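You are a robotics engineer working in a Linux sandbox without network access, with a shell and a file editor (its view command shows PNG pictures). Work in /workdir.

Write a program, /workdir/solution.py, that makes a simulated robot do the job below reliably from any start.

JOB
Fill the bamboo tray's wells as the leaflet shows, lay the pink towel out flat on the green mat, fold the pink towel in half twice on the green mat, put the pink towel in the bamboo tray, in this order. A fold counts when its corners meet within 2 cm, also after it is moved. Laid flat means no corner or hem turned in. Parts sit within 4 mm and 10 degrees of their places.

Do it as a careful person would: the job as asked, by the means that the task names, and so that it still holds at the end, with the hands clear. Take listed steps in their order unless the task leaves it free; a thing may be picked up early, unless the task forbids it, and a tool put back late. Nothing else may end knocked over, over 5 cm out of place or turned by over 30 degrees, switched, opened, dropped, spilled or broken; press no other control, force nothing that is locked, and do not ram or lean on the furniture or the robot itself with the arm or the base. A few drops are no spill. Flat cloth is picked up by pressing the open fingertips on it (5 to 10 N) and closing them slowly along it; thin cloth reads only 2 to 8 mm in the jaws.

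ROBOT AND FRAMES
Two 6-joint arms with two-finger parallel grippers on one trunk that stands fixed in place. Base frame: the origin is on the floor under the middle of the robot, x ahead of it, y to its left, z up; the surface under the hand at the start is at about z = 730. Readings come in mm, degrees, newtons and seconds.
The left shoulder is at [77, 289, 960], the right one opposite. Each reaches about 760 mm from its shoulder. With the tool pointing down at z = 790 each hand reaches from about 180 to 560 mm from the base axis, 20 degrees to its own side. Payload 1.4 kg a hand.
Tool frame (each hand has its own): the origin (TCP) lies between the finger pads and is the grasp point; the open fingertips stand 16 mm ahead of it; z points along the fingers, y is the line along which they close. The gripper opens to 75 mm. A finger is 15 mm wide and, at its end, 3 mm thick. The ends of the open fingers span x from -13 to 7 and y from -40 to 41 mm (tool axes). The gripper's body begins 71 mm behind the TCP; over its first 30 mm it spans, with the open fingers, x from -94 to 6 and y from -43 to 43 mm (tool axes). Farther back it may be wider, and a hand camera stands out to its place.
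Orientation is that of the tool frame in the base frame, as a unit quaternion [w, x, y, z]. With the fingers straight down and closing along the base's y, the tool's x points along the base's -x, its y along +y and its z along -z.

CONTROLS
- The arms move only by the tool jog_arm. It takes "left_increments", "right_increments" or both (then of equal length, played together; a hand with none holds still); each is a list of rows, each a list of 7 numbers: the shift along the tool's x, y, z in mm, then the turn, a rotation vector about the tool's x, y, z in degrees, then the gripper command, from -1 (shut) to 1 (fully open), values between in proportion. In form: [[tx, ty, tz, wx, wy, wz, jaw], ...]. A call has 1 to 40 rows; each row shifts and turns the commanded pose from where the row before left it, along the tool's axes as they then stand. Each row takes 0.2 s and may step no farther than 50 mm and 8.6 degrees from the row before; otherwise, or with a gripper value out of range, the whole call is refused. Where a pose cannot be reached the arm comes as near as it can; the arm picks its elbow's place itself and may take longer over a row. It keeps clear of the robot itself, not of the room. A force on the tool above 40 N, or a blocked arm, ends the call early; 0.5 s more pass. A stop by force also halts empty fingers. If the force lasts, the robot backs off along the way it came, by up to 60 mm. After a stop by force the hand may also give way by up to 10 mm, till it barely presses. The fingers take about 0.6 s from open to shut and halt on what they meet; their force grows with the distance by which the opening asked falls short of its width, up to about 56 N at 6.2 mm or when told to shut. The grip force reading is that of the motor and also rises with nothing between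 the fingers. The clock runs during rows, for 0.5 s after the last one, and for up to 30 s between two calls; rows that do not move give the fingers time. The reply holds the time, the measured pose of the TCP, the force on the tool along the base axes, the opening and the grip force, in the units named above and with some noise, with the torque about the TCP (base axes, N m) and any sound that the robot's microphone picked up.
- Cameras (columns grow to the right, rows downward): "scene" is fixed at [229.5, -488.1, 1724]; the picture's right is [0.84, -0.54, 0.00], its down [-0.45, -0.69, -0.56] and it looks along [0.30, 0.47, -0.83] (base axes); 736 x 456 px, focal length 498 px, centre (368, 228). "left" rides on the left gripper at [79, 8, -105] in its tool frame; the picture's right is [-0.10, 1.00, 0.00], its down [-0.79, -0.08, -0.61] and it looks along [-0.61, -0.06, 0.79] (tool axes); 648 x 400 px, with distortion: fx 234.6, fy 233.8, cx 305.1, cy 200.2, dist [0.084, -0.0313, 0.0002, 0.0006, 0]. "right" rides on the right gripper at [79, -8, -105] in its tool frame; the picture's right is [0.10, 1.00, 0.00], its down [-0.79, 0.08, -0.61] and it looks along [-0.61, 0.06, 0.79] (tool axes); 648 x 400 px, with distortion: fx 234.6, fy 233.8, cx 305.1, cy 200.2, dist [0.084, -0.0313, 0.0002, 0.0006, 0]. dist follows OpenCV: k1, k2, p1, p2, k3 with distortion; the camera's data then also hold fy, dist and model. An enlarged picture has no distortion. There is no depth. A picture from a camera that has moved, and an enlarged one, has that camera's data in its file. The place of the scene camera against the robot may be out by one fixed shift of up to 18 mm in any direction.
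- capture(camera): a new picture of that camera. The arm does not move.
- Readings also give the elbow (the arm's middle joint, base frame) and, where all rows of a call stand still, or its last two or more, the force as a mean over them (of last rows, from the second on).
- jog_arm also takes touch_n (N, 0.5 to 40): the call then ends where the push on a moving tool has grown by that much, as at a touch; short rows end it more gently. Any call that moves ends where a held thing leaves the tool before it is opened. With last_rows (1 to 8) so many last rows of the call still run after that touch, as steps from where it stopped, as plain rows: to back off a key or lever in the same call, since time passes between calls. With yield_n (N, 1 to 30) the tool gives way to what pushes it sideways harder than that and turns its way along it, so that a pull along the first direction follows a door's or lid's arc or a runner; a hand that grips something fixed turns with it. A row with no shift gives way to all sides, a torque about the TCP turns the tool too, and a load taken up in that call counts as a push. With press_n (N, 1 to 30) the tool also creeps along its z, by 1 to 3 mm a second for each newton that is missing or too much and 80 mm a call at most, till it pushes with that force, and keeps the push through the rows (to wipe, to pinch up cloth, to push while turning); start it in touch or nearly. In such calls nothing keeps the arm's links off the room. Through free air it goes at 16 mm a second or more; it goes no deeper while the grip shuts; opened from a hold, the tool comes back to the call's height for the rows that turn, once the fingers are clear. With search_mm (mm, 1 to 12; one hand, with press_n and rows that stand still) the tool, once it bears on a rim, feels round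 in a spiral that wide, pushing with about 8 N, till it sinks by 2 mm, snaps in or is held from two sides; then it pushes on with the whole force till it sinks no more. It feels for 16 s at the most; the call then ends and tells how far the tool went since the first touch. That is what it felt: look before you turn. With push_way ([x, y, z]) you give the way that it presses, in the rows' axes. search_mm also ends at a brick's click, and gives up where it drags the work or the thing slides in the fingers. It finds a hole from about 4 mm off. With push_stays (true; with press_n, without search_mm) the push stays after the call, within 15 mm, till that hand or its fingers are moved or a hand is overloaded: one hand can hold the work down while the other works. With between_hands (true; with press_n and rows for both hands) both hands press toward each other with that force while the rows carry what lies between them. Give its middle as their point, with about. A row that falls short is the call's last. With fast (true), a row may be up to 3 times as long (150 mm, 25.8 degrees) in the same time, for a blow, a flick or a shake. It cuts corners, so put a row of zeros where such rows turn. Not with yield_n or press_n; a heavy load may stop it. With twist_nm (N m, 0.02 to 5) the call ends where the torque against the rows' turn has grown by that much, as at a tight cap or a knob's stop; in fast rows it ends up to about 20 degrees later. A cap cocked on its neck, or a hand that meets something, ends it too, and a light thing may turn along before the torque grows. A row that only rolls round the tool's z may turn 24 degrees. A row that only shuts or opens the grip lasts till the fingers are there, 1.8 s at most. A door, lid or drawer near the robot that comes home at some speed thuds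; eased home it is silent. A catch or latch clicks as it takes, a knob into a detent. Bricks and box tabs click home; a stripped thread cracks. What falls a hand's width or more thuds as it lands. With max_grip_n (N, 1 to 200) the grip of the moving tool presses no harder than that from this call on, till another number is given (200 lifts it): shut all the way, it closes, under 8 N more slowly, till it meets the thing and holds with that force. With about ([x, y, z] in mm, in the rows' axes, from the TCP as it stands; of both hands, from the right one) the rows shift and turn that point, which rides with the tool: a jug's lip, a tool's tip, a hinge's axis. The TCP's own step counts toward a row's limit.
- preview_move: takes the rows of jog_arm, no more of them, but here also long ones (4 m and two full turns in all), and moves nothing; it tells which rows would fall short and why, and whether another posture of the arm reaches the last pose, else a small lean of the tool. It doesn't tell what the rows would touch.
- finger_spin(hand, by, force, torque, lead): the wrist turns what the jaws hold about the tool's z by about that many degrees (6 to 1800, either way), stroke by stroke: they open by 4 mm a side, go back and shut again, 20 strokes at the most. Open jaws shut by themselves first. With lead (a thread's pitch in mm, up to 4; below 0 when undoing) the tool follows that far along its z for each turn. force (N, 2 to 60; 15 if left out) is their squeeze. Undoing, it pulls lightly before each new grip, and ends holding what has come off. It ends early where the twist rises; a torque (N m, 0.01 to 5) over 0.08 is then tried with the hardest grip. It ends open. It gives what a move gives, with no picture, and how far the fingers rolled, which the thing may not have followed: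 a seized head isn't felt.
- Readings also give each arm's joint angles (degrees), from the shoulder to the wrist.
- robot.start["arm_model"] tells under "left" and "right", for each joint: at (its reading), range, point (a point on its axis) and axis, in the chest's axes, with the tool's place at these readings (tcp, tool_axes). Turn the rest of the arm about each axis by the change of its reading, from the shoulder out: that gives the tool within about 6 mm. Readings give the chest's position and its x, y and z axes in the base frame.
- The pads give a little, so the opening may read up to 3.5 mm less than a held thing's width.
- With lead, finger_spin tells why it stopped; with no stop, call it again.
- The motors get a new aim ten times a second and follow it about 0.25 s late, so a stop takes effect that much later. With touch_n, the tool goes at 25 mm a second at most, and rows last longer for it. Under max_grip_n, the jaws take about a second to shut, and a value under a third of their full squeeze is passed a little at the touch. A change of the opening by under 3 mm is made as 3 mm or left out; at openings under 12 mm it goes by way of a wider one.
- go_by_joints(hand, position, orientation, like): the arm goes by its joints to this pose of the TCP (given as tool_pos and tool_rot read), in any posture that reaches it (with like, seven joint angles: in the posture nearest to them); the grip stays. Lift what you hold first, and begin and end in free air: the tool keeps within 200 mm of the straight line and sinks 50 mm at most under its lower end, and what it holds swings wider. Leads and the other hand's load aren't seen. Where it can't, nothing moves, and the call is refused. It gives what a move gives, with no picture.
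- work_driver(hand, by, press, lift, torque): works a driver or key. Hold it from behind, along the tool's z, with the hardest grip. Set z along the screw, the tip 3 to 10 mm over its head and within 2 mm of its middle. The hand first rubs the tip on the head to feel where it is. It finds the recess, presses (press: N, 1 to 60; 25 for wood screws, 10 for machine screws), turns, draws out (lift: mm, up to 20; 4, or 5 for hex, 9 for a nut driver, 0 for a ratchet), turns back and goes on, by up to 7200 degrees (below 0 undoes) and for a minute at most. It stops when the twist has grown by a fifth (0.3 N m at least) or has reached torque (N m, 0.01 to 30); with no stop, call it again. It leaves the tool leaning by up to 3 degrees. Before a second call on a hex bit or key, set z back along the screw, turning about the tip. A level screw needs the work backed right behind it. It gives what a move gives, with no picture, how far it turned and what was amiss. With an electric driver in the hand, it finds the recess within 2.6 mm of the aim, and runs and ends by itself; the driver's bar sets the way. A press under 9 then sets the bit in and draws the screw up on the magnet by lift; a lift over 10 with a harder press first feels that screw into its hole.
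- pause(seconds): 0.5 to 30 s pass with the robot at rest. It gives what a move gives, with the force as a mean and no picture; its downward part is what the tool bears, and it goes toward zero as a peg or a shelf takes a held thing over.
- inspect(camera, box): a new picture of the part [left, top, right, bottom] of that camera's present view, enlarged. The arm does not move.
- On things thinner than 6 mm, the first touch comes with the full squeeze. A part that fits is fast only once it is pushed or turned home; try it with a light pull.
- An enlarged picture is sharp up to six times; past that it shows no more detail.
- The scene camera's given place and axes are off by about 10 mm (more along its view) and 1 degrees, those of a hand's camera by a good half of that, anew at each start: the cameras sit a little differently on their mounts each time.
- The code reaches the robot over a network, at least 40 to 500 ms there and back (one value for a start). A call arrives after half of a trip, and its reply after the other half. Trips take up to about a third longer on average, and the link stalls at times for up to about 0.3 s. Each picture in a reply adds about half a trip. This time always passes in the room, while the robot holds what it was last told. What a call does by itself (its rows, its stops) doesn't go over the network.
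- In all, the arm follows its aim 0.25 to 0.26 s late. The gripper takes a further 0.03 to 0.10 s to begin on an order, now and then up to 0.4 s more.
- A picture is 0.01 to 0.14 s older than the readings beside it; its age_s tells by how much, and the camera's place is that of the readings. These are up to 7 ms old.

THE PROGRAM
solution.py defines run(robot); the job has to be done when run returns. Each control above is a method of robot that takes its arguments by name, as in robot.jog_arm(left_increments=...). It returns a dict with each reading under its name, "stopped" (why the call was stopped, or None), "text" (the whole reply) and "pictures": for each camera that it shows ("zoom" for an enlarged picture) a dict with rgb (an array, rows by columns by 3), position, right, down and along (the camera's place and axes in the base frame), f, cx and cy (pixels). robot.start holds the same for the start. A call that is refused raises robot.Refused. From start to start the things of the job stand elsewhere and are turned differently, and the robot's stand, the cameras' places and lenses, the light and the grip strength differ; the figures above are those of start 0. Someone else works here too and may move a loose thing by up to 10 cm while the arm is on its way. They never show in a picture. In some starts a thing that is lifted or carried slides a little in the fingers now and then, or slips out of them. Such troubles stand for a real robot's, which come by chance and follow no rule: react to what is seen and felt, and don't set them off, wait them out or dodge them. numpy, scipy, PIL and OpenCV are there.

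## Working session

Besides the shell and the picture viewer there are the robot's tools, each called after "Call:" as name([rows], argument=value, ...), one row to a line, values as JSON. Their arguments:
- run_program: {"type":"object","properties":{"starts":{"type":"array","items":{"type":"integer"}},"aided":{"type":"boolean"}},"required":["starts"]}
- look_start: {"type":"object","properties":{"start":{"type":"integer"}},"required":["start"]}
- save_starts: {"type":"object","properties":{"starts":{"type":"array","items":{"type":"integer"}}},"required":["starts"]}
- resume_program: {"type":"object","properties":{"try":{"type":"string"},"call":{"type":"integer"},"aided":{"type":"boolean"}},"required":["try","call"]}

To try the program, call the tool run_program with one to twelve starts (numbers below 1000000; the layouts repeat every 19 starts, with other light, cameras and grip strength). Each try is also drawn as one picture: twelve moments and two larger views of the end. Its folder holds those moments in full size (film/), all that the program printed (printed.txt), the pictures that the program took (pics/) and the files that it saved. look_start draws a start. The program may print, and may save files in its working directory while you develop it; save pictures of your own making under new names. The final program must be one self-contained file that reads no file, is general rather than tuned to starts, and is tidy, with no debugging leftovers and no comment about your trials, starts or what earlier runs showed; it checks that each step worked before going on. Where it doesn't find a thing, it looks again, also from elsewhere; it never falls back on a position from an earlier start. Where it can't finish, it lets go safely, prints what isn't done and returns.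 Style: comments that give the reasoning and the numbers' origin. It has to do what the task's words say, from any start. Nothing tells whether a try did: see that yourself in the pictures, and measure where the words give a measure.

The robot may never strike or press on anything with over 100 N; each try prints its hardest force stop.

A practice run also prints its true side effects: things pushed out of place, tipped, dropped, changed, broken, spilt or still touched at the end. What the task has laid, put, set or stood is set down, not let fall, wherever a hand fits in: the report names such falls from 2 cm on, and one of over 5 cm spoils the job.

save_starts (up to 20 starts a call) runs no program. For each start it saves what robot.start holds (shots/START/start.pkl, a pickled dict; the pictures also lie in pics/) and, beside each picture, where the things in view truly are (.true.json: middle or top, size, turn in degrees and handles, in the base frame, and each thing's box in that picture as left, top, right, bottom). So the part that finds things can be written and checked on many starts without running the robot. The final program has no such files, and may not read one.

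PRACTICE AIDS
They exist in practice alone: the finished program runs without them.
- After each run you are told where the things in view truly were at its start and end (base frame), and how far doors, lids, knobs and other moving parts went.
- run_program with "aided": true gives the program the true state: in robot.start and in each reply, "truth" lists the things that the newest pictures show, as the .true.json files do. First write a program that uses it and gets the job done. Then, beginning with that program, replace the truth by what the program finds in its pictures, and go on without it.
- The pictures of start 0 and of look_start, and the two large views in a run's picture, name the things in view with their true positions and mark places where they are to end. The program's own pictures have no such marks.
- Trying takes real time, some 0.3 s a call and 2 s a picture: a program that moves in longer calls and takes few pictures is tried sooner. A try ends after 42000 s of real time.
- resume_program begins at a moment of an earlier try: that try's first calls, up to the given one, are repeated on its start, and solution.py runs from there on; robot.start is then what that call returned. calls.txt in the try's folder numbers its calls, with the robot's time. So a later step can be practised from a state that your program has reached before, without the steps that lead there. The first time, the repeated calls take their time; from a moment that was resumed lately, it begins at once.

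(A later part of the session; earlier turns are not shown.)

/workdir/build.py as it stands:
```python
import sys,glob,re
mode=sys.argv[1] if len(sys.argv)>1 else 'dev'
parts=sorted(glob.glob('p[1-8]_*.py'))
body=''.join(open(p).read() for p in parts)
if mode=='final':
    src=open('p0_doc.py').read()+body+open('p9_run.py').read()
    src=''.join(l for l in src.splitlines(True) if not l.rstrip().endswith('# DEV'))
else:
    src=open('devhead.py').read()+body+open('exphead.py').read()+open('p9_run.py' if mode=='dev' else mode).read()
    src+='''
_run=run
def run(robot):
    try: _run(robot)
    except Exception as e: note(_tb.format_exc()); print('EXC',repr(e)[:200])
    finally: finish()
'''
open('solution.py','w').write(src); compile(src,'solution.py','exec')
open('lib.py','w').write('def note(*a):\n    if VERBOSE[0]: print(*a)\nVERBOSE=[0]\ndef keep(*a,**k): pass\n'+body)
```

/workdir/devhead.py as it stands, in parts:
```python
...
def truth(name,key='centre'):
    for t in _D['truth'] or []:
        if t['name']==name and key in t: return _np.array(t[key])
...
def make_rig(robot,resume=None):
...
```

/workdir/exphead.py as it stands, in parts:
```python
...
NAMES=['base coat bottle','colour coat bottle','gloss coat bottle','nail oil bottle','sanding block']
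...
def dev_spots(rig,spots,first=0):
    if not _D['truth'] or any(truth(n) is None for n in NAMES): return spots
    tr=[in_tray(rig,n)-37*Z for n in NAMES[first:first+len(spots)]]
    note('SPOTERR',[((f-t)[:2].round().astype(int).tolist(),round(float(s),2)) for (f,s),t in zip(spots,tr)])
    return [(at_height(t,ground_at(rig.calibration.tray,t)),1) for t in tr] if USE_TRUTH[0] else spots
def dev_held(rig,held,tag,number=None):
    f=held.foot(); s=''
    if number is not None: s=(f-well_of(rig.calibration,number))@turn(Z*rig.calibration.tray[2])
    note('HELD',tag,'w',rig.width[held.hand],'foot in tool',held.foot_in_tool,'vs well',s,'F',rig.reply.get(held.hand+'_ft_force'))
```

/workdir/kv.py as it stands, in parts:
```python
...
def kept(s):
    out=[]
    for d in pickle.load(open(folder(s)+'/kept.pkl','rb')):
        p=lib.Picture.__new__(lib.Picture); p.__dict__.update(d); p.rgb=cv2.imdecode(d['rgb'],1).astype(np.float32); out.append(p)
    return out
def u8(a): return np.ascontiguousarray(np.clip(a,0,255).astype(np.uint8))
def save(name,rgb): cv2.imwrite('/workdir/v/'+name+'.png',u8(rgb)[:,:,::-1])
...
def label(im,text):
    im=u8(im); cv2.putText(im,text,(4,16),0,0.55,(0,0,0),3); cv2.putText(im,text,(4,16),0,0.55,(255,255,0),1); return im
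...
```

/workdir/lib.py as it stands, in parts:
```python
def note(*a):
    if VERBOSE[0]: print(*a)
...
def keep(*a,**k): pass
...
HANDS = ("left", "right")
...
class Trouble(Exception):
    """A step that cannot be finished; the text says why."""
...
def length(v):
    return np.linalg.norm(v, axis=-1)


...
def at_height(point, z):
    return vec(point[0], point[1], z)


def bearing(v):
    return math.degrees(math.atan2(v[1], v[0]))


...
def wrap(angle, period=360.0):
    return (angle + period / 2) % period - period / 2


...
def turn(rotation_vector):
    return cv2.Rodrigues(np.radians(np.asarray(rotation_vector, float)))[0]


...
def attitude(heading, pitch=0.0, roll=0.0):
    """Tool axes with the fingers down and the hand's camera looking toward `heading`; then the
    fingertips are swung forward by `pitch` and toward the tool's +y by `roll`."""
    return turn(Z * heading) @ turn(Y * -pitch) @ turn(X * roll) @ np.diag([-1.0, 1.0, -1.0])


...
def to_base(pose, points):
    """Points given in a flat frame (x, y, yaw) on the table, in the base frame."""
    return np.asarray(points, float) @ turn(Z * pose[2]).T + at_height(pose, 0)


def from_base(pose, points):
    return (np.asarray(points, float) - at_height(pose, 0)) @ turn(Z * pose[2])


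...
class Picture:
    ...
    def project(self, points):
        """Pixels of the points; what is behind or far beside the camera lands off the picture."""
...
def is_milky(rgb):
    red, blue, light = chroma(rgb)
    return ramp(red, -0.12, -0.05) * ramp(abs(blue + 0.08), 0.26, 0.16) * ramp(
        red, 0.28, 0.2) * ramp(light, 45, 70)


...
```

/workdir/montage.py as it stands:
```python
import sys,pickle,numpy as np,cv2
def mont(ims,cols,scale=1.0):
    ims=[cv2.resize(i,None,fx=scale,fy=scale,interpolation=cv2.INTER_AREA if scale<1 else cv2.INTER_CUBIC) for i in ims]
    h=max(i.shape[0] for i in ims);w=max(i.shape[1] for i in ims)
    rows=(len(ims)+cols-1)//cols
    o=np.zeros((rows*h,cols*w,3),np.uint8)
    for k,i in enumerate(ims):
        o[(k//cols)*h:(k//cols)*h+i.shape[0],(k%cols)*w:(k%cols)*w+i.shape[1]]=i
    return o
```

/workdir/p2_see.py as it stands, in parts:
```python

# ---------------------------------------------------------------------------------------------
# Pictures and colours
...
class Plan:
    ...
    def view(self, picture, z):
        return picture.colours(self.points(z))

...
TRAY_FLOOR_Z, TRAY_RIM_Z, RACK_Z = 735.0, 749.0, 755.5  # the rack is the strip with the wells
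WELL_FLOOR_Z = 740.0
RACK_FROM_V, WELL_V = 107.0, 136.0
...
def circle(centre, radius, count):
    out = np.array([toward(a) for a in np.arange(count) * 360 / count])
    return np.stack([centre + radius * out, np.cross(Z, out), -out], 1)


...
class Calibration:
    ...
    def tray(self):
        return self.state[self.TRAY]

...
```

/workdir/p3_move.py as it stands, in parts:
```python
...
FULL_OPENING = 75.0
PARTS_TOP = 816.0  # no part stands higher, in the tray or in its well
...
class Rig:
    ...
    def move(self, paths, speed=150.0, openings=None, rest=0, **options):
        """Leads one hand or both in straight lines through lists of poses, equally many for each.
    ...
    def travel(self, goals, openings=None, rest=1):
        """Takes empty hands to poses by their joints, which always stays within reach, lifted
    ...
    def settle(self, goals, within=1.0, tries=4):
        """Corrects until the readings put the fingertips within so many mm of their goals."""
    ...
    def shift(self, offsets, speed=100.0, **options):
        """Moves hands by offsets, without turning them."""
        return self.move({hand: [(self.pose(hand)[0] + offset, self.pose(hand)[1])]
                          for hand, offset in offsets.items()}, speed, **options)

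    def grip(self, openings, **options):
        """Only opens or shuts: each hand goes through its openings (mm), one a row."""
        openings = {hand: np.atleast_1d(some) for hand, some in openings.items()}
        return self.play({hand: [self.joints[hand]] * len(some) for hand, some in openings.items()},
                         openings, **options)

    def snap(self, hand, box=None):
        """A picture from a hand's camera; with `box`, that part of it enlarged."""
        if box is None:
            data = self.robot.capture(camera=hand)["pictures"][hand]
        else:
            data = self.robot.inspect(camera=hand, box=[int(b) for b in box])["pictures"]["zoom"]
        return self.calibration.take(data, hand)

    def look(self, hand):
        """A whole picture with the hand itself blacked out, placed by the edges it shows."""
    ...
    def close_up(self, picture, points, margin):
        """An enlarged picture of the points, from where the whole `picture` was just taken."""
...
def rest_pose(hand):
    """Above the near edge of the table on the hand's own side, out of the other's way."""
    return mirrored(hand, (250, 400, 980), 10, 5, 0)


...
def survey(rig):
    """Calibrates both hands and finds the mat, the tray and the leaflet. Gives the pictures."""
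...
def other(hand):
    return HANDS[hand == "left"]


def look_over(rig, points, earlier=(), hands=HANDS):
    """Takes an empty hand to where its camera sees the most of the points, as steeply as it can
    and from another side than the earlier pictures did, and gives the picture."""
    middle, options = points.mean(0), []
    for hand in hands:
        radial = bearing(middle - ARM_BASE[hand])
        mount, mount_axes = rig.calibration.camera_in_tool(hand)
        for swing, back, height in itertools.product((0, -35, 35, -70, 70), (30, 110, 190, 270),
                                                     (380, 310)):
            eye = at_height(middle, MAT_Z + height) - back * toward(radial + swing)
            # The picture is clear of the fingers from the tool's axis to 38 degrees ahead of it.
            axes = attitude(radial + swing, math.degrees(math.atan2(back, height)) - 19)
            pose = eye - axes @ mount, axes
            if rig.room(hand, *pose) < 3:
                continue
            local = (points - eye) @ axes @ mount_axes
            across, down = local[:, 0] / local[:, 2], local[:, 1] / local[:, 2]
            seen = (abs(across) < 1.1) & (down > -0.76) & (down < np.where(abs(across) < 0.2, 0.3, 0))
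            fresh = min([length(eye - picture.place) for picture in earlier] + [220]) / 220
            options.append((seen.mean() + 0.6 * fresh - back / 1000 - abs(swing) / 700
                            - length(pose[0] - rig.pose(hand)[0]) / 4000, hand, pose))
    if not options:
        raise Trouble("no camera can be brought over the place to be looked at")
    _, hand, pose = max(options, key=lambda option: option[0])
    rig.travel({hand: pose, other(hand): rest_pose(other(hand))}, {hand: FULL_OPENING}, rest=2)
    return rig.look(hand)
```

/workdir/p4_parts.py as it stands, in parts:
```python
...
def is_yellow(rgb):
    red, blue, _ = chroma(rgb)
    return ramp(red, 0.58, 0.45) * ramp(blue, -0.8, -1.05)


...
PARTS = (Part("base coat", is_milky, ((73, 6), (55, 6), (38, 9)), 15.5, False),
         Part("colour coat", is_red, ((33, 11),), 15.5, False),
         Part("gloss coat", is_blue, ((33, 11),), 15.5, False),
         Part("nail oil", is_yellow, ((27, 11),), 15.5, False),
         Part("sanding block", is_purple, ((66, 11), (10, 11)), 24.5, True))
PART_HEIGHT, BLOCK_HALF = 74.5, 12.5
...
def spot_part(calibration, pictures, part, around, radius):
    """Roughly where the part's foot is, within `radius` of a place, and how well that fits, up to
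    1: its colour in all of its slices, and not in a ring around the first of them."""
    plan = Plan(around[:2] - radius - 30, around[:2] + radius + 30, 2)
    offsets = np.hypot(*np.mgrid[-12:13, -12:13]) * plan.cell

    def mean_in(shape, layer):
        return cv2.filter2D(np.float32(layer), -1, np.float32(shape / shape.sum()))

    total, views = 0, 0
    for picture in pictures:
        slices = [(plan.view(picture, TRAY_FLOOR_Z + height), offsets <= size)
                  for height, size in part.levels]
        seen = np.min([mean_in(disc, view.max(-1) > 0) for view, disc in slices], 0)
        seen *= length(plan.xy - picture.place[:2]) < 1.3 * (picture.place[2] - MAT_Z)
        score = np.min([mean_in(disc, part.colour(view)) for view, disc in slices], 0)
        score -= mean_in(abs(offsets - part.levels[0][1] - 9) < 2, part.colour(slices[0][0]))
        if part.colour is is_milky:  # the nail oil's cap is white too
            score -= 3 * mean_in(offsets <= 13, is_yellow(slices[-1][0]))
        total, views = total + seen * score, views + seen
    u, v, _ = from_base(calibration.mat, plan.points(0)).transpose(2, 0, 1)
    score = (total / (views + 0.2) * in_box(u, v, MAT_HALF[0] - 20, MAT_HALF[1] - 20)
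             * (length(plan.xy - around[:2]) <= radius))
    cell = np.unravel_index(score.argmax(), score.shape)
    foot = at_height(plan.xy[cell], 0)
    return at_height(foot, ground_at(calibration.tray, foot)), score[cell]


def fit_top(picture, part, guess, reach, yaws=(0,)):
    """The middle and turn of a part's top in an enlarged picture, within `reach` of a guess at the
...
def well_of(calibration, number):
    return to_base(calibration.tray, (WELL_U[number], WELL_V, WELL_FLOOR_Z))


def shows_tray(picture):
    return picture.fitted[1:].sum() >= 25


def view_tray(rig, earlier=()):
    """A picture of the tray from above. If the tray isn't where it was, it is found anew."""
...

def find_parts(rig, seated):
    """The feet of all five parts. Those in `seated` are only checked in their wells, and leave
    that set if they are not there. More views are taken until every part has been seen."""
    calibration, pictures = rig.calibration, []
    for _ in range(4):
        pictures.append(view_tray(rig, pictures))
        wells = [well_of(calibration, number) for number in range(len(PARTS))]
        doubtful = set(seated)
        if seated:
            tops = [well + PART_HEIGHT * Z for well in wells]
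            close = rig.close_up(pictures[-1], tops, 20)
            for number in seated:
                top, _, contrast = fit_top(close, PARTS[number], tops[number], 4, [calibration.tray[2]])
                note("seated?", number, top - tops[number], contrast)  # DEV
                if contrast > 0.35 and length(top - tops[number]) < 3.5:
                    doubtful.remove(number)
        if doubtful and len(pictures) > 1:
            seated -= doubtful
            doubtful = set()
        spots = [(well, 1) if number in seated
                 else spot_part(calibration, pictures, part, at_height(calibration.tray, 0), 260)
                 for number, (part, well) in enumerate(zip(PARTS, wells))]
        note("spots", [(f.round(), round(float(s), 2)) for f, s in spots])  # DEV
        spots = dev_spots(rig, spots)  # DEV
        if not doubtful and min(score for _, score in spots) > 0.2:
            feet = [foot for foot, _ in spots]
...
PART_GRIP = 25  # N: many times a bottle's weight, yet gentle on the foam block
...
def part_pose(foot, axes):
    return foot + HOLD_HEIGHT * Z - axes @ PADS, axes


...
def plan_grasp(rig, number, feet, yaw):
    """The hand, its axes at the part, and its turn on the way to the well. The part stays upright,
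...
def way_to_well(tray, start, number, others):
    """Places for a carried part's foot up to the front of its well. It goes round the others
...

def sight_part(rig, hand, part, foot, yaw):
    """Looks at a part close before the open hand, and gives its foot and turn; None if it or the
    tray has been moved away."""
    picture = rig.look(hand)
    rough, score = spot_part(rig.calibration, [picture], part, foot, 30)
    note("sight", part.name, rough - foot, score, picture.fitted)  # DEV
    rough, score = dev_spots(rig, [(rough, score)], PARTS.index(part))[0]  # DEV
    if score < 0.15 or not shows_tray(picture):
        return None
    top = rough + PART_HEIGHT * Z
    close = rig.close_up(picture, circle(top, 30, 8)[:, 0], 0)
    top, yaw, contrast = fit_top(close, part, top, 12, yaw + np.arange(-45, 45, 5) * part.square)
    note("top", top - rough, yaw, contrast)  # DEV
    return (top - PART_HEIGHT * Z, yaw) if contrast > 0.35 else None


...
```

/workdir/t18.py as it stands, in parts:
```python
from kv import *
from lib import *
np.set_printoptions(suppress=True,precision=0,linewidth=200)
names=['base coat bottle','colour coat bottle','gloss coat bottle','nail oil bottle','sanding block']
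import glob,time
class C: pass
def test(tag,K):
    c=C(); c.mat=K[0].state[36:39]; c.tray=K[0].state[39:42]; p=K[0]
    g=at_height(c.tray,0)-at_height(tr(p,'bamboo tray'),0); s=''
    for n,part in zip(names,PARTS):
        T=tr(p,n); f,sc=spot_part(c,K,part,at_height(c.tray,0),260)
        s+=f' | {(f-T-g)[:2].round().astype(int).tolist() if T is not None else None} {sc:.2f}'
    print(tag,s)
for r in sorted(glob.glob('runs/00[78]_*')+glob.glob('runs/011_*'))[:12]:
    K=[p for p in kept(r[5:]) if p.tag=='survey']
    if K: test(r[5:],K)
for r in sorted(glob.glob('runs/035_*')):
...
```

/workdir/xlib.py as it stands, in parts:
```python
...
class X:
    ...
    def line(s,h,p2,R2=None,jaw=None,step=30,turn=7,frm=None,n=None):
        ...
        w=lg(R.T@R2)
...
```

View /workdir/v/a.png

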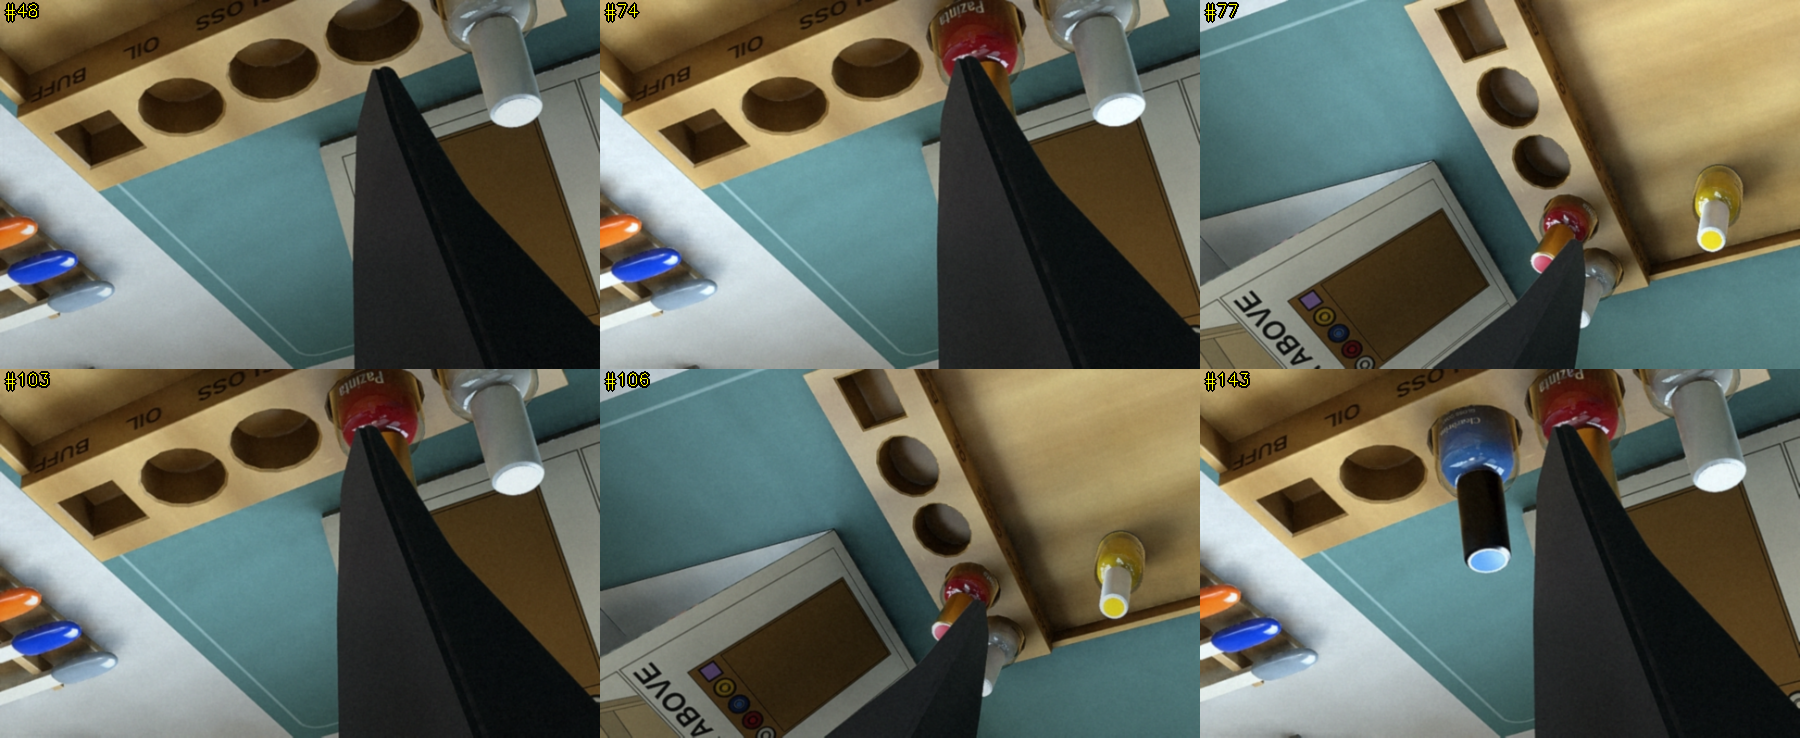

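```bash
cd /workdir; python3 - <<'E'
s=open('p2_see.py').read()
s=s.replace("WELL_FLOOR_Z = 740.0","WELL_FLOOR_Z = 738.0")
open('p2_see.py','w').write(s)
s=open('p3_move.py').read()
s=s.replace("np.where(abs(across) < 0.2, 0.3, 0))","np.where(abs(across) < 0.15, 0.3, -0.15))")
open('p3_move.py','w').write(s)
s=open('p4_parts.py').read()
s=s.replace("is_red, ((33, 11),)","is_red, ((23, 11),)").replace("is_blue, ((33, 11),)","is_blue, ((25, 11),)").replace("is_yellow, ((27, 11),)","is_yellow, ((16, 11),)")
s=s.replace("is_yellow(slices[-1][0]))","is_yellow(plan.view(picture, TRAY_FLOOR_Z + 20)))")
old=s[s.index("def find_parts"):s.index("# ------",s.index("def find_parts"))]
new='''def find_parts(rig, seated):
    """The feet of all five parts; those in `seated` are in their wells. More views are taken
    until every other one has been seen."""
    calibration, pictures = rig.calibration, []
    for _ in range(4):
        pictures.append(view_tray(rig, pictures))
        spots = [(well_of(calibration, number), 1) if number in seated
                 else spot_part(calibration, pictures, part, at_height(calibration.tray, 0), 260)
                 for number, part in enumerate(PARTS)]
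        spots = dev_spots(rig, spots)  # DEV
        if min(score for _, score in spots) > (0.3 if len(pictures) == 1 else 0.2):
            feet = [foot for foot, _ in spots]
            rig.standing = [(*from_base(calibration.tray, foot)[:2], 18, 18) for foot in feet]
            return feet
    raise Trouble("not all of the parts can be seen standing")


'''
s=s.replace(old,new)
s=s[:s.index("def sight_part")]+'''def sight_part(rig, hand, part, foot):
    """Looks at a part close before the open hand, and gives its foot and its turn; None if it or
    the tray has been moved away, or if it doesn't stand upright."""
    picture = rig.look(hand)
    rough, score = spot_part(rig.calibration, [picture], part, foot, 30)
    note("sight", part.name, rough - foot, score, picture.fitted)  # DEV
    rough, score = dev_spots(rig, [(rough, score)], PARTS.index(part))[0]  # DEV
    if score < 0.15 or not shows_tray(picture):
        return None
    top = rough + PART_HEIGHT * Z
    close = rig.close_up(picture, circle(top, 30, 8)[:, 0], 0)
    top, yaw, contrast = fit_top(close, part, top, 12, rig.calibration.tray[2]
                                 + np.arange(-45, 45, 5 if part.square else 90))
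    note("top", top - rough, yaw, contrast)  # DEV
    return (top - PART_HEIGHT * Z, yaw) if contrast > 0.4 else None


def press_down(rig, hand, force, openings, **options):
    """Lets the hand creep straight down till it presses with that force, a row for each opening."""
    down = [round(float(k), 3) for k in -rig.pose(hand)[1][2]]
    return rig.grip({hand: openings}, press_n=force, push_way=down, **options)


class Held:
    """A part that a hand has just gripped where it stood; the pads have centred and squared it."""

    def __init__(self, rig, hand, part, foot):
        self.rig, self.hand, self.part = rig, hand, part
        place, axes = rig.pose(hand)
        self.foot_in_tool = (foot - place) @ axes * (1, 0, 1)
        self.heading = bearing(axes[:, 1]) - 90
        self.pitch = math.degrees(math.atan2(-axes[2, 0], -axes[2, 2]))

    def foot(self):
        place, axes = self.rig.pose(self.hand)
        return place + axes @ self.foot_in_tool

    def pose(self, foot, heading):
        axes = attitude(heading, self.pitch)
        return foot - axes @ self.foot_in_tool, axes

    def is_there(self):
        return abs(self.rig.width[self.hand] - self.part.width) < 3


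def take_part(rig, number, feet):
    """Grips a part by its top. Gives it as Held, with the heading that it needs at its well; None
    if it was not where it had been seen."""
    part, calibration = PARTS[number], rig.calibration
    yaw = calibration.tray[2]
    for _ in range(3):
        planned, planned_yaw = feet[number], yaw
        hand, axes, spin = plan_grasp(rig, number, feet, yaw)
        note("plan", part.name, hand, bearing(-axes[:, 0]), math.degrees(math.asin(-axes[2, 0])), spin)  # DEV
        rig.travel({hand: part_pose(planned + 50 * Z, axes), other(hand): rest_pose(other(hand))},
                   {hand: part.width + 26}, rest=2)
        seen = sight_part(rig, hand, part, planned)
        if seen is None:
            return None
        feet[number], yaw = seen[0], seen[1] if part.square else yaw
        if length(feet[number] - planned) < 10 and abs(yaw - planned_yaw) < 8:
            break
    else:
        return None
    axes, in_tray = turn(Z * (yaw - planned_yaw)) @ axes, from_base(calibration.tray, feet[number])
    if not rig.move({hand: [part_pose(feet[number] + up * Z, axes) for up in (32, 0)]}, 70, rest=1):
        return None
    # A finger that met the cap first would tip the bottle, so the hand is centred once more.
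    picture = rig.look(hand)
    feet[number] = to_base(calibration.tray, in_tray)
    note("centre", picture.fitted, (rig.pose(hand)[0] - part_pose(feet[number], axes)[0]) @ axes)  # DEV
    rig.settle({hand: part_pose(feet[number], axes)}, within=1.5, tries=2)
    rig.grip({hand: [part.width + 8, 0]}, rest=1, max_grip_n=PART_GRIP)
    held = Held(rig, hand, part, feet[number])
    dev_held(rig, held, "gripped", look=True)  # DEV
    return (held, held.heading + spin) if held.is_there() else None


def sink_part(rig, held, number, heading):
    """Lowers the held part into its well, aiming by pictures of the wells around it. True once it
    is in."""
    hand, calibration = held.hand, rig.calibration

    def above(height):
        square = heading + wrap(calibration.tray[2] - heading, 90) * held.part.square
        return held.pose(at_height(well_of(calibration, number), RACK_Z + height), square)

    def depth():
        return RACK_Z - held.foot()[2]

    for _ in range(2):
        rig.move({hand: [above(13)]}, 80, rest=2)
        if not shows_tray(rig.look(hand)) or not held.is_there():
            return False
        dev_held(rig, held, "hover", number, look=True)  # DEV
        # Coming down in steps takes out what friction has left, on the side where it will stay.
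        for height in (8, 5, 2.5, -4):
            rig.move({hand: [above(height)]}, 30, rest=1)
            if height == 5:
                rig.look(hand)
            dev_held(rig, held, f"over {height}", number)  # DEV
        press_down(rig, hand, 3, [0] * 8)
        dev_held(rig, held, "pressed", number)  # DEV
        if depth() < 9 and held.is_there():
            press_down(rig, hand, 8, [0] * 4, search_mm=4)
            dev_held(rig, held, "searched", number, look=True)  # DEV
        if depth() >= 9:
            return True
        rig.shift({hand: 12 * Z}, 40)
    return False


def leave_part(rig, hand):
    """Opens by 5 mm a side, which keeps the fingers off the next well's part, and rises clear."""
    rig.grip({hand: min(rig.width[hand] + 11, FULL_OPENING)}, rest=1)
    place, axes = rig.pose(hand)
    above = at_height(place, max(place[2], PARTS_TOP + 42))
    rig.move({hand: [(above, axes)]}, 100)
    rig.grip({hand: 55}, rest=1)


def seat_part(rig, number, feet):
    """One try at taking a part to its well; it ends with the hands empty and above the parts.
    True if the part is then seen standing in its well."""
    taken = take_part(rig, number, feet)
    sunk = False
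    if taken is not None:
        held, heading = taken
        start, hand = feet[number], held.hand
        way = way_to_well(rig.calibration.tray, start, number, feet[:number] + feet[number + 1:])
        poses = [held.pose(*stage) for stage in zip(way, np.linspace(held.heading, heading, len(way)))]
        rig.move({hand: poses[:1]}, 50)
        if held.is_there():
            rig.move({hand: poses}, 110)
        sunk = held.is_there() and sink_part(rig, held, number, heading)
        if not sunk and held.is_there():  # back to where it stood, to be gripped afresh
            rig.move({hand: poses[::-1] + [held.pose(start + 8 * Z, held.heading)]}, 80)
            press_down(rig, hand, 3, [0] * 8)
    for low in [hand for hand in HANDS if rig.pose(hand)[0][2] < PARTS_TOP + 35]:
        leave_part(rig, low)
    if not sunk:
        return False
    rig.calibration.empty_wells.discard(number)
    picture = rig.look(hand)
    top = well_of(rig.calibration, number) + PART_HEIGHT * Z
    seen, _, contrast = fit_top(rig.close_up(picture, circle(top, 25, 8)[:, 0], 0), PARTS[number],
                                top, 6, [rig.calibration.tray[2]])
    note("seated?", seen - top, contrast)  # DEV
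    return contrast > 0.4 and length(seen - top) < 3.5


def fill_wells(rig):
    seated = set()
    for number, part in enumerate(PARTS):
        for _ in range(5):
            if seat_part(rig, number, find_parts(rig, seated)):
                seated.add(number)
                break
            rig.calibration.empty_wells.add(number)
        else:
            raise Trouble(f"the {part.name} does not go into its well")
'''
open('p4_parts.py','w').write(s)
s=open('exphead.py').read()
s=s[:s.index("def dev_held")]+'''def dev_held(rig,held,tag,number=None,look=False):
    f=held.foot(); s=''; t=''
    if number is not None: s=(f-well_of(rig.calibration,number))@turn(Z*rig.calibration.tray[2])
    if look and _D['truth']:
        keep('held',rig.snap(held.hand,(205,90,405,250))); n=NAMES[PARTS.index(held.part)]
        t=('true centre-model',(in_tray(rig,n)-37*Z-f)@rig.pose(held.hand)[1],'tilt',truth(n,'tilt'))
    note('HELD',tag,'w',rig.width[held.hand],held.foot_in_tool if tag=='gripped' else s,'F',rig.reply.get(held.hand+'_ft_force'),*t)
'''
open('exphead.py','w').write(s)
E
cat > exp.py <<'E'
def run(robot):
    rig=make_rig(robot)
    survey(rig); fill_wells(rig); note('DONE')
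    rig.travel({h:rest_pose(h) for h in HANDS})
E
python3 build.py exp.py; python3 t18.py | tail -14
```

```text
011_start12  | [3, -4] 0.41 | [-4, 3] 0.44 | [-3, 4] 0.61 | [-4, 0] 0.70 | [2, -4] 0.64
011_start15  | [-1, 0] 0.54 | [-2, 0] 0.47 | [-1, 2] 0.53 | [-4, 0] 0.75 | [-2, -2] 0.58
035_start13#22  | [-3, 0] 0.65 | [-2, 0] 0.41 | [-1, 0] 0.62 | [-6, -2] 0.75 | [0, 0] 0.69
035_start13#68  | [-11, -5] 0.59 | [0, 0] 0.41 | [-1, 2] 0.65 | [-4, -2] 0.77 | [4, 0] 0.68
035_start13#71  | [7, -1] 0.43 | [-2, 2] 0.31 | [3, 0] 0.52 | [-4, 4] 0.34 | [-2, -4] 0.64
035_start28#22  | [1, 4] 0.48 | [-2, 2] 0.45 | [-1, 4] 0.38 | [-4, 2] 0.65 | [2, -2] 0.57
035_start28#47  | [106, 14] 0.46 | [0, 2] 0.46 | [-1, 4] 0.37 | [-4, 2] 0.62 | [2, -2] 0.57
035_start28#73  | [106, 14] 0.44 | [-1, 4] 0.28 | [-1, 4] 0.38 | [-4, 2] 0.70 | [2, -2] 0.57
035_start6#22  | [1, -2] 0.64 | [0, -4] 0.45 | [-1, -4] 0.54 | [-6, -4] 0.74 | [2, -4] 0.64
035_start6#24  | [-1, -4] 0.69 | [0, -4] 0.63 | [1, -6] 0.81 | [-2, -2] 0.74 | [-2, 0] 0.67
035_start6#26  | [-39, 118] 0.50 | [2, -2] 0.49 | [-1, -2] 0.57 | [-4, 0] 0.73 | [6, -4] 0.63
035_start8#22  | [-1, 1] 0.66 | [0, 2] 0.45 | [-2, 0] 0.83 | [-4, 2] 0.75 | [5, 2] 0.62
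035_start8#47  | [34, -27] 0.49 | [-2, 2] 0.54 | [-2, 0] 0.83 | [-2, 2] 0.76 | [5, 2] 0.62
035_start8#73  | [36, -27] 0.51 | [4, -1] 0.58 | [-2, 0] 0.82 | [-4, 2] 0.77 | [3, 2] 0.62
```

Call:
run_program(starts=[6,28,15], aided=true)

```text
start 6: the program ran to its end; ended at 104 s after 87 calls; force stops 0; side effects: none; picture: runs/037_start6/film.png
truly, at the start (base frame, mm): base coat bottle middle [535.0, -405.0, 772.0], turned -90.0 degrees; colour coat bottle middle [470.0, -355.0, 772.0], turned -90.0 degrees; gloss coat bottle middle [405.0, -305.0, 772.0], turned -90.0 degrees; nail oil bottle middle [540.0, -305.0, 772.0], turned -90.0 degrees; sanding block middle [400.0, -403.0, 772.0], turned -90.0 degrees; pink towel middle [584.0, 148.0, 753.0], its own corners [[656.0, 228.0, 733.0], [540.0, 166.0, 733.0], [472.0, 119.0, 733.0], [735.0, 155.0, 733.0]], 28% lying open; green mat top [610.0, -35.0, 730.0], turned 90.0 degrees; bamboo tray top [473.0, -355.0, 735.0], turned -90.0 degrees; bamboo tray middle [500.0, -355.0, 743.0], turned -90.0 degrees; swatch stick middle [574.0, -568.0, 748.0], turned 89.0 degrees; swatch stick middle [608.0, -568.0, 748.0], turned 90.0 degrees
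truly, at the end (base frame, mm): base coat bottle middle [535.0, -405.0, 772.0], turned -90.0 degrees; colour coat bottle middle [470.0, -355.0, 772.0], turned -90.0 degrees; gloss coat bottle middle [405.0, -305.0, 772.0], turned -90.0 degrees; nail oil bottle middle [540.0, -305.0, 772.0], turned -90.0 degrees; sanding block middle [400.0, -403.0, 772.0], turned -90.0 degrees; pink towel middle [584.0, 148.0, 753.0], its own corners [[656.0, 228.0, 733.0], [540.0, 166.0, 733.0], [472.0, 119.0, 733.0], [735.0, 155.0, 733.0]], 28% lying open; green mat top [610.0, -35.0, 730.0], turned 90.0 degrees; bamboo tray top [473.0, -355.0, 735.0], turned -90.0 degrees; bamboo tray middle [500.0, -355.0, 743.0], turned -90.0 degrees; swatch stick middle [574.0, -568.0, 748.0], turned 89.0 degrees; swatch stick middle [608.0, -568.0, 748.0], turned 90.0 degrees; swatch stick middle [641.0, -568.0, 748.0], turned 91.0 degrees; swatch stick middle [679.0, -568.0, 748.0], turned 89.0 degrees; stick rest middle [660.0, -570.0, 737.0], turned -90.0 degrees; swatch stick middle [713.0, -568.0, 748.0], turned 90.0 degrees; swatch stick middle [746.0, -568.0, 748.0], turned 91.0 degrees
EXC Trouble('the base coat does not go into its well')

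start 28: the program ran to its end; ended at 73 s after 75 calls; force stops 0; side effects: none; picture: runs/037_start28/film.png
truly, at the start (base frame, mm): base coat bottle middle [435.0, -355.0, 772.0], turned -90.0 degrees; colour coat bottle middle [370.0, -305.0, 772.0], turned -90.0 degrees; gloss coat bottle middle [305.0, -255.0, 772.0], turned -90.0 degrees; nail oil bottle middle [440.0, -255.0, 772.0], turned -90.0 degrees; sanding block middle [300.0, -353.0, 772.0], turned -90.0 degrees; pink towel middle [430.0, 200.0, 755.0], its own corners [[479.0, 296.0, 733.0], [383.0, 202.0, 733.0], [327.0, 128.0, 733.0], [563.0, 257.0, 733.0]], 27% lying open; green mat top [510.0, 15.0, 730.0], turned 90.0 degrees; bamboo tray top [373.0, -305.0, 735.0], turned -90.0 degrees; swatch stick middle [474.0, -518.0, 748.0], turned 89.0 degrees; swatch stick middle [508.0, -518.0, 748.0], turned 90.0 degrees; bamboo tray middle [400.0, -305.0, 743.0], turned -90.0 degrees; swatch stick middle [541.0, -518.0, 748.0], turned 91.0 degrees; stick rest middle [560.0, -520.0, 737.0], turned -90.0 degrees; swatch stick middle [579.0, -518.0, 748.0], turned 89.0 degrees; swatch stick middle [613.0, -518.0, 748.0], turned 90.0 degrees
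truly, at the end (base frame, mm): base coat bottle middle [435.0, -355.0, 772.0], turned -90.0 degrees; colour coat bottle middle [370.0, -305.0, 772.0], turned -90.0 degrees; gloss coat bottle middle [305.0, -255.0, 772.0], turned -90.0 degrees; nail oil bottle middle [440.0, -255.0, 772.0], turned -90.0 degrees; sanding block middle [300.0, -353.0, 772.0], turned -90.0 degrees; pink towel middle [430.0, 200.0, 755.0], its own corners [[479.0, 296.0, 733.0], [383.0, 202.0, 733.0], [327.0, 128.0, 733.0], [563.0, 257.0, 733.0]], 27% lying open; green mat top [510.0, 15.0, 730.0], turned 90.0 degrees; bamboo tray top [373.0, -305.0, 735.0], turned -90.0 degrees; bamboo tray middle [400.0, -305.0, 743.0], turned -90.0 degrees; swatch stick middle [474.0, -518.0, 748.0], turned 89.0 degrees; swatch stick middle [508.0, -518.0, 748.0], turned 90.0 degrees; swatch stick middle [541.0, -518.0, 748.0], turned 91.0 degrees; swatch stick middle [579.0, -518.0, 748.0], turned 89.0 degrees; stick rest middle [560.0, -520.0, 737.0], turned -90.0 degrees; swatch stick middle [613.0, -518.0, 748.0], turned 90.0 degrees; swatch stick middle [646.0, -518.0, 748.0], turned 91.0 degrees
EXC Trouble('the base coat does not go into its well')

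start 15: the program ran to its end; ended at 207 s after 185 calls; force stops 0; side effects: none; picture: runs/037_start15/film.png
truly, at the start (base frame, mm): base coat bottle middle [435.0, -405.0, 772.0], turned -90.0 degrees; colour coat bottle middle [370.0, -355.0, 772.0], turned -90.0 degrees; gloss coat bottle middle [305.0, -305.0, 772.0], turned -90.0 degrees; nail oil bottle middle [440.0, -305.0, 772.0], turned -90.0 degrees; sanding block middle [300.0, -403.0, 772.0], turned -90.0 degrees; pink towel middle [484.0, 207.0, 755.0], its own corners [[554.0, 289.0, 733.0], [438.0, 221.0, 733.0], [368.0, 155.0, 733.0], [628.0, 228.0, 733.0]], 26% lying open; green mat top [510.0, -35.0, 730.0], turned 90.0 degrees; bamboo tray top [373.0, -355.0, 735.0], turned -90.0 degrees; bamboo tray middle [400.0, -355.0, 743.0], turned -90.0 degrees; swatch stick middle [474.0, -568.0, 748.0], turned 89.0 degrees; swatch stick middle [508.0, -568.0, 748.0], turned 90.0 degrees
truly, at the end (base frame, mm): base coat bottle middle [537.0, -278.0, 775.0], turned -90.0 degrees; colour coat bottle middle [536.0, -317.0, 775.0], turned -90.0 degrees; gloss coat bottle middle [537.0, -356.0, 775.0], turned -90.0 degrees; nail oil bottle middle [537.0, -397.0, 775.0], turned -90.0 degrees; sanding block middle [300.0, -394.0, 772.0], turned -89.0 degrees; pink towel middle [484.0, 207.0, 755.0], its own corners [[554.0, 289.0, 733.0], [438.0, 221.0, 733.0], [368.0, 155.0, 733.0], [628.0, 228.0, 733.0]], 26% lying open; green mat top [510.0, -35.0, 730.0], turned 90.0 degrees; bamboo tray top [374.0, -355.0, 735.0], turned -90.0 degrees; bamboo tray middle [400.0, -355.0, 743.0], turned -90.0 degrees; swatch stick middle [474.0, -568.0, 748.0], turned 89.0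 degrees; swatch stick middle [508.0, -568.0, 748.0], turned 90.0 degrees; swatch stick middle [541.0, -568.0, 748.0], turned 91.0 degrees; stick rest middle [560.0, -570.0, 737.0], turned -90.0 degrees; swatch stick middle [579.0, -568.0, 748.0], turned 89.0 degrees; swatch stick middle [613.0, -568.0, 748.0], turned 90.0 degrees; swatch stick middle [646.0, -568.0, 748.0], turned 91.0 degrees
EXC Trouble('the sanding block does not go into its well')
```

```bash
cd /workdir; for s in 6 28 15; do echo == $s; ./lg _start$s 'plan|centre|gripped|hover|over 2.5|pressed|searched|seated|DONE|Error|Trouble|real time' 150 | sed 's/  */ /g' | head -40; done | head -100
```

```text
== 6
#22 24s plan base coat right -14.5 30.0 0
#25 27s plan base coat right -14.5 30.0 0
#28 30s plan base coat right 0.5 25.0 0
#33 35s plan base coat right 0.4 25.0 0
#38 41s centre [24 60 65] [ 1. -0.7 -0.3]
#40 44s HELD gripped w 0.0 [25.1 0. 60. ] F [-0.3, 0.3, 0.9] true centre-model [ -36.6 -125.8 16.4] tilt 0
#45 51s plan base coat right 0.4 30.0 0
#48 54s plan base coat right 0.4 30.0 0
#53 59s centre [23 56 54] [ 1. -0.4 -1.3]
#56 64s HELD gripped w 0.0 [32.5 0. 58.3] F [-0.9, 0.3, -0.3] true centre-model [ -45.5 -127.5 26. ] tilt 0
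#61 71s plan base coat right 0.4 30.0 0
#64 74s plan base coat right 0.4 30.0 0
#69 79s centre [22 55 40] [-0. -0.3 -0.8]
#71 82s HELD gripped w 0.0 [32.8 0. 57.3] F [-3.2, -0.4, 0.2] true centre-model [ -53.3 -122.1 31.1] tilt 0
#76 89s plan base coat right 0.4 25.0 0
#81 96s centre [26 57 70] [3. 1.6 0.1]
#84 99s HELD gripped w 0.0 [28.7 0. 60.6] F [-0.1, 0.9, 1.4] true centre-model [ -31.6 -126.6 14.7] tilt 0
 survey(rig); fill_wells(rig); note('DONE')
 raise Trouble(f"the {part.name} does not go into its well")
<run_path>.Trouble: the base coat does not go into its well
#87 104s real time 110.9
== 28
#22 24s plan base coat right 14.8 5.0 0
#25 28s plan base coat right 14.8 5.0 0
#28 30s plan base coat right 14.8 5.0 0
#33 35s plan base coat right 14.8 5.0 0
#36 38s plan base coat right 14.8 5.0 0
#39 40s plan base coat right 14.8 5.0 0
#44 45s plan base coat right 14.8 5.0 0
#47 48s plan base coat right 14.8 5.0 0
#50 50s plan base coat right 14.8 5.0 0
#55 56s plan base coat right 14.8 5.0 0
#58 59s plan base coat right 14.8 5.0 0
#61 61s plan base coat right 14.8 5.0 0
#66 66s plan base coat right 14.8 5.0 0
#69 69s plan base coat right 14.8 5.0 0
#72 71s plan base coat right 14.8 5.0 0
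 survey(rig); fill_wells(rig); note('DONE')
 raise Trouble(f"the {part.name} does not go into its well")
<run_path>.Trouble: the base coat does not go into its well
#75 73s real time 95.2
== 15
#22 21s plan base coat right -0.6 5.0 0
#27 26s centre [27 54 42] [ 1.1 -0.3 0.2]
#29 29s HELD gripped w 15.6 [ 1.6 -0. 65.4] F [-3.2, 1.0, 0.4] true centre-model [-0.8 -0.6 0.1] tilt 0
#34 35s HELD hover w 15.6 [ 0.9 -0.5 31. ] F [-6.3, -0.2, 0.0] true centre-model [-0.5 0.4 0. ] tilt 0
#38 39s HELD over 2.5 w 15.6 [ 0.3 -0.8 19. ] F [0.9, 0.7, -1.4]
#40 43s HELD pressed w 15.6 [ 0.5 -0.7 3.5] F [-1.2, 0.7, 0.9]
#45 46s seated? [0.1 0.1 0. ] 1.0327126
#47 50s plan colour coat right -0.5 5.0 0
#52 55s centre [47 52 34] [ 2. -1.3 -0.6]
#55 58s HELD gripped w 15.6 [ 4.1 0. 67.3] F [1.7, 0.1, 1.5] true centre-model [-0. 0.3 0. ] tilt 0
#60 64s HELD hover w 15.6 [ 0.8 1.5 32.1] F [-4.4, 0.8, -0.7] true centre-model [ 0.5 0.3 -0.9] tilt 0
#64 68s HELD over 2.5 w 15.6 [-0.2 -1. 19.8] F [6.3, -0.3, -0.5]
#66 72s HELD pressed w 15.6 [-0.9 -0.9 3. ] F [-0.2, -0.2, 0.8]
#71 76s seated? [0.5 0.9 0. ] 1.072861
#73 80s plan gloss coat right -0.4 5.0 0
#78 84s centre [37 67 0] [ 1. -1. 0.4]
#80 87s HELD gripped w 15.6 [ 4.2 0. 66.9] F [-2.5, 0.7, -0.5] true centre-model [-1.6 0.6 0.1] tilt 0
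#85 94s HELD hover w 15.6 [ 2.2 -0.5 31.9] F [-6.2, 0.3, -1.1] true centre-model [-1.5 0.6 0. ] tilt 0
#89 98s HELD over 2.5 w 15.6 [-0. -1.3 19.3] F [2.4, 0.3, -0.1]
#91 101s HELD pressed w 15.6 [-1. -2.6 1.9] F [0.4, -0.6, 0.6]
#96 105s seated? [0.2 1.9 0. ] 1.138624
#98 109s plan nail oil right -15.4 5.0 0
#103 114s centre [ 0 42 2] [1.7 0.1 0.3]
#106 118s HELD gripped w 15.6 [ 3.2 0. 66.4] F [0.3, -0.2, 0.1] true centre-model [-1.3 0.1 0.1] tilt 0
#111 124s HELD hover w 15.6 [-2. 0.4 30.2] F [-5.4, 0.6, -0.9] true centre-model [-0.8 -0.3 -0.8] tilt 0
#115 127s HELD over 2.5 w 15.6 [ 0.3 2.6 21.3] F [-3.3, 1.4, -0.6]
#117 131s HELD pressed w 15.6 [-1.3 0. 7. ] F [-0.4, -0.3, 1.7]
#122 135s seated? [0.7 1.2 0. ] 0.90830654
#124 138s plan sanding block right -0.5 5.0 0.0
#129 143s centre [58 65 0] [ 1. -0.3 0.4]
#131 146s HELD gripped w 18.3 [ 1. -0. 65.7] F [-0.3, 0.6, -0.1] true centre-model [-0.6 0.5 -0.9] tilt 0
#136 152s plan sanding block right -0.5 5.0 0.0
#141 156s centre [59 65 0] [ 1.4 -0.1 1.5]
#144 160s HELD gripped w 18.3 [ 5. -0. 67.9] F [0.5, -0.9, 0.3] true centre-model [-0.2 1.4 -1. ] tilt 0
#149 166s plan sanding block right -0.5 5.0 0.0
#154 171s centre [62 65 0] [ 1.3 -0.1 -0.3]
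#156 174s HELD gripped w 18.3 [ 0.8 -0. 65.9] F [0.9, -0.6, 0.7] true centre-model [-0.5 1. -1. ] tilt 0
#161 180s plan sanding block right -0.5 5.0 0.0
#166 185s centre [62 65 0] [ 1.6 -0.5 -0.8]
#170 189s HELD gripped w 17.9 [ 3.1 -0. 66.2] F [1.6, -0.3, 1.1] true centre-model [-0.4 1.8 -1. ] tilt 0
```

```bash
cd /workdir; ./lg 037_start28 'SPOTERR|sight|top' | head -8; cat > t22.py <<'E'
from kv import *
from lib import *
class C: pass
ims=[]
for r,ns in (('037_start6',(22,24,27)),('037_start28',(22,24,27))):
  for n in ns:
    p=[p for p in kept(r) if p.tag=='look' and p.n==n][0]
    c=C(); c.mat=p.state[36:39]; c.tray=p.state[39:42]
    f,s=spot_part(c,[p],PARTS[0],at_height(c.tray,0),260)
    im=u8(p.rgb); m=u8(np.repeat(is_milky(p.rgb)[...,None]*255,3,2))
    for i in(im,m): cv2.line(i,*[tuple(np.int32(q).tolist()) for q in p.project(np.array([f,f+74*Z]))],(255,0,255),1)
    ims.append(label(np.vstack([im[:230],m[:230]]),f'{r} {n} {s:.2f}'))
save('a',mont(ims,3))
E
python3 t22.py
```

```text
#22 24s SPOTERR [([-15, 2], 0.47), ([-2, 0], 0.56), ([-1, 0], 0.65), ([-2, 0], 0.77), ([8, -4], 0.49)]
#24 28s sight base coat [16. 18.  0.] 0.4 [62 38  6]
#24 28s SPOTERR [([2, 20], 0.42)]
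#25 28s top [-4.   4.1 74.5] -135.3 0.54557765
#27 30s sight base coat [ 8. 16.  0.] 0.4 [67 47 10]
#27 30s SPOTERR [([6, 40], 0.39)]
#28 30s top [-4.8  5.9 74.5] -135.2 0.47623998
#30 32s sight base coat [ 0. 20.  0.] 0.4 [71 47 34]
```

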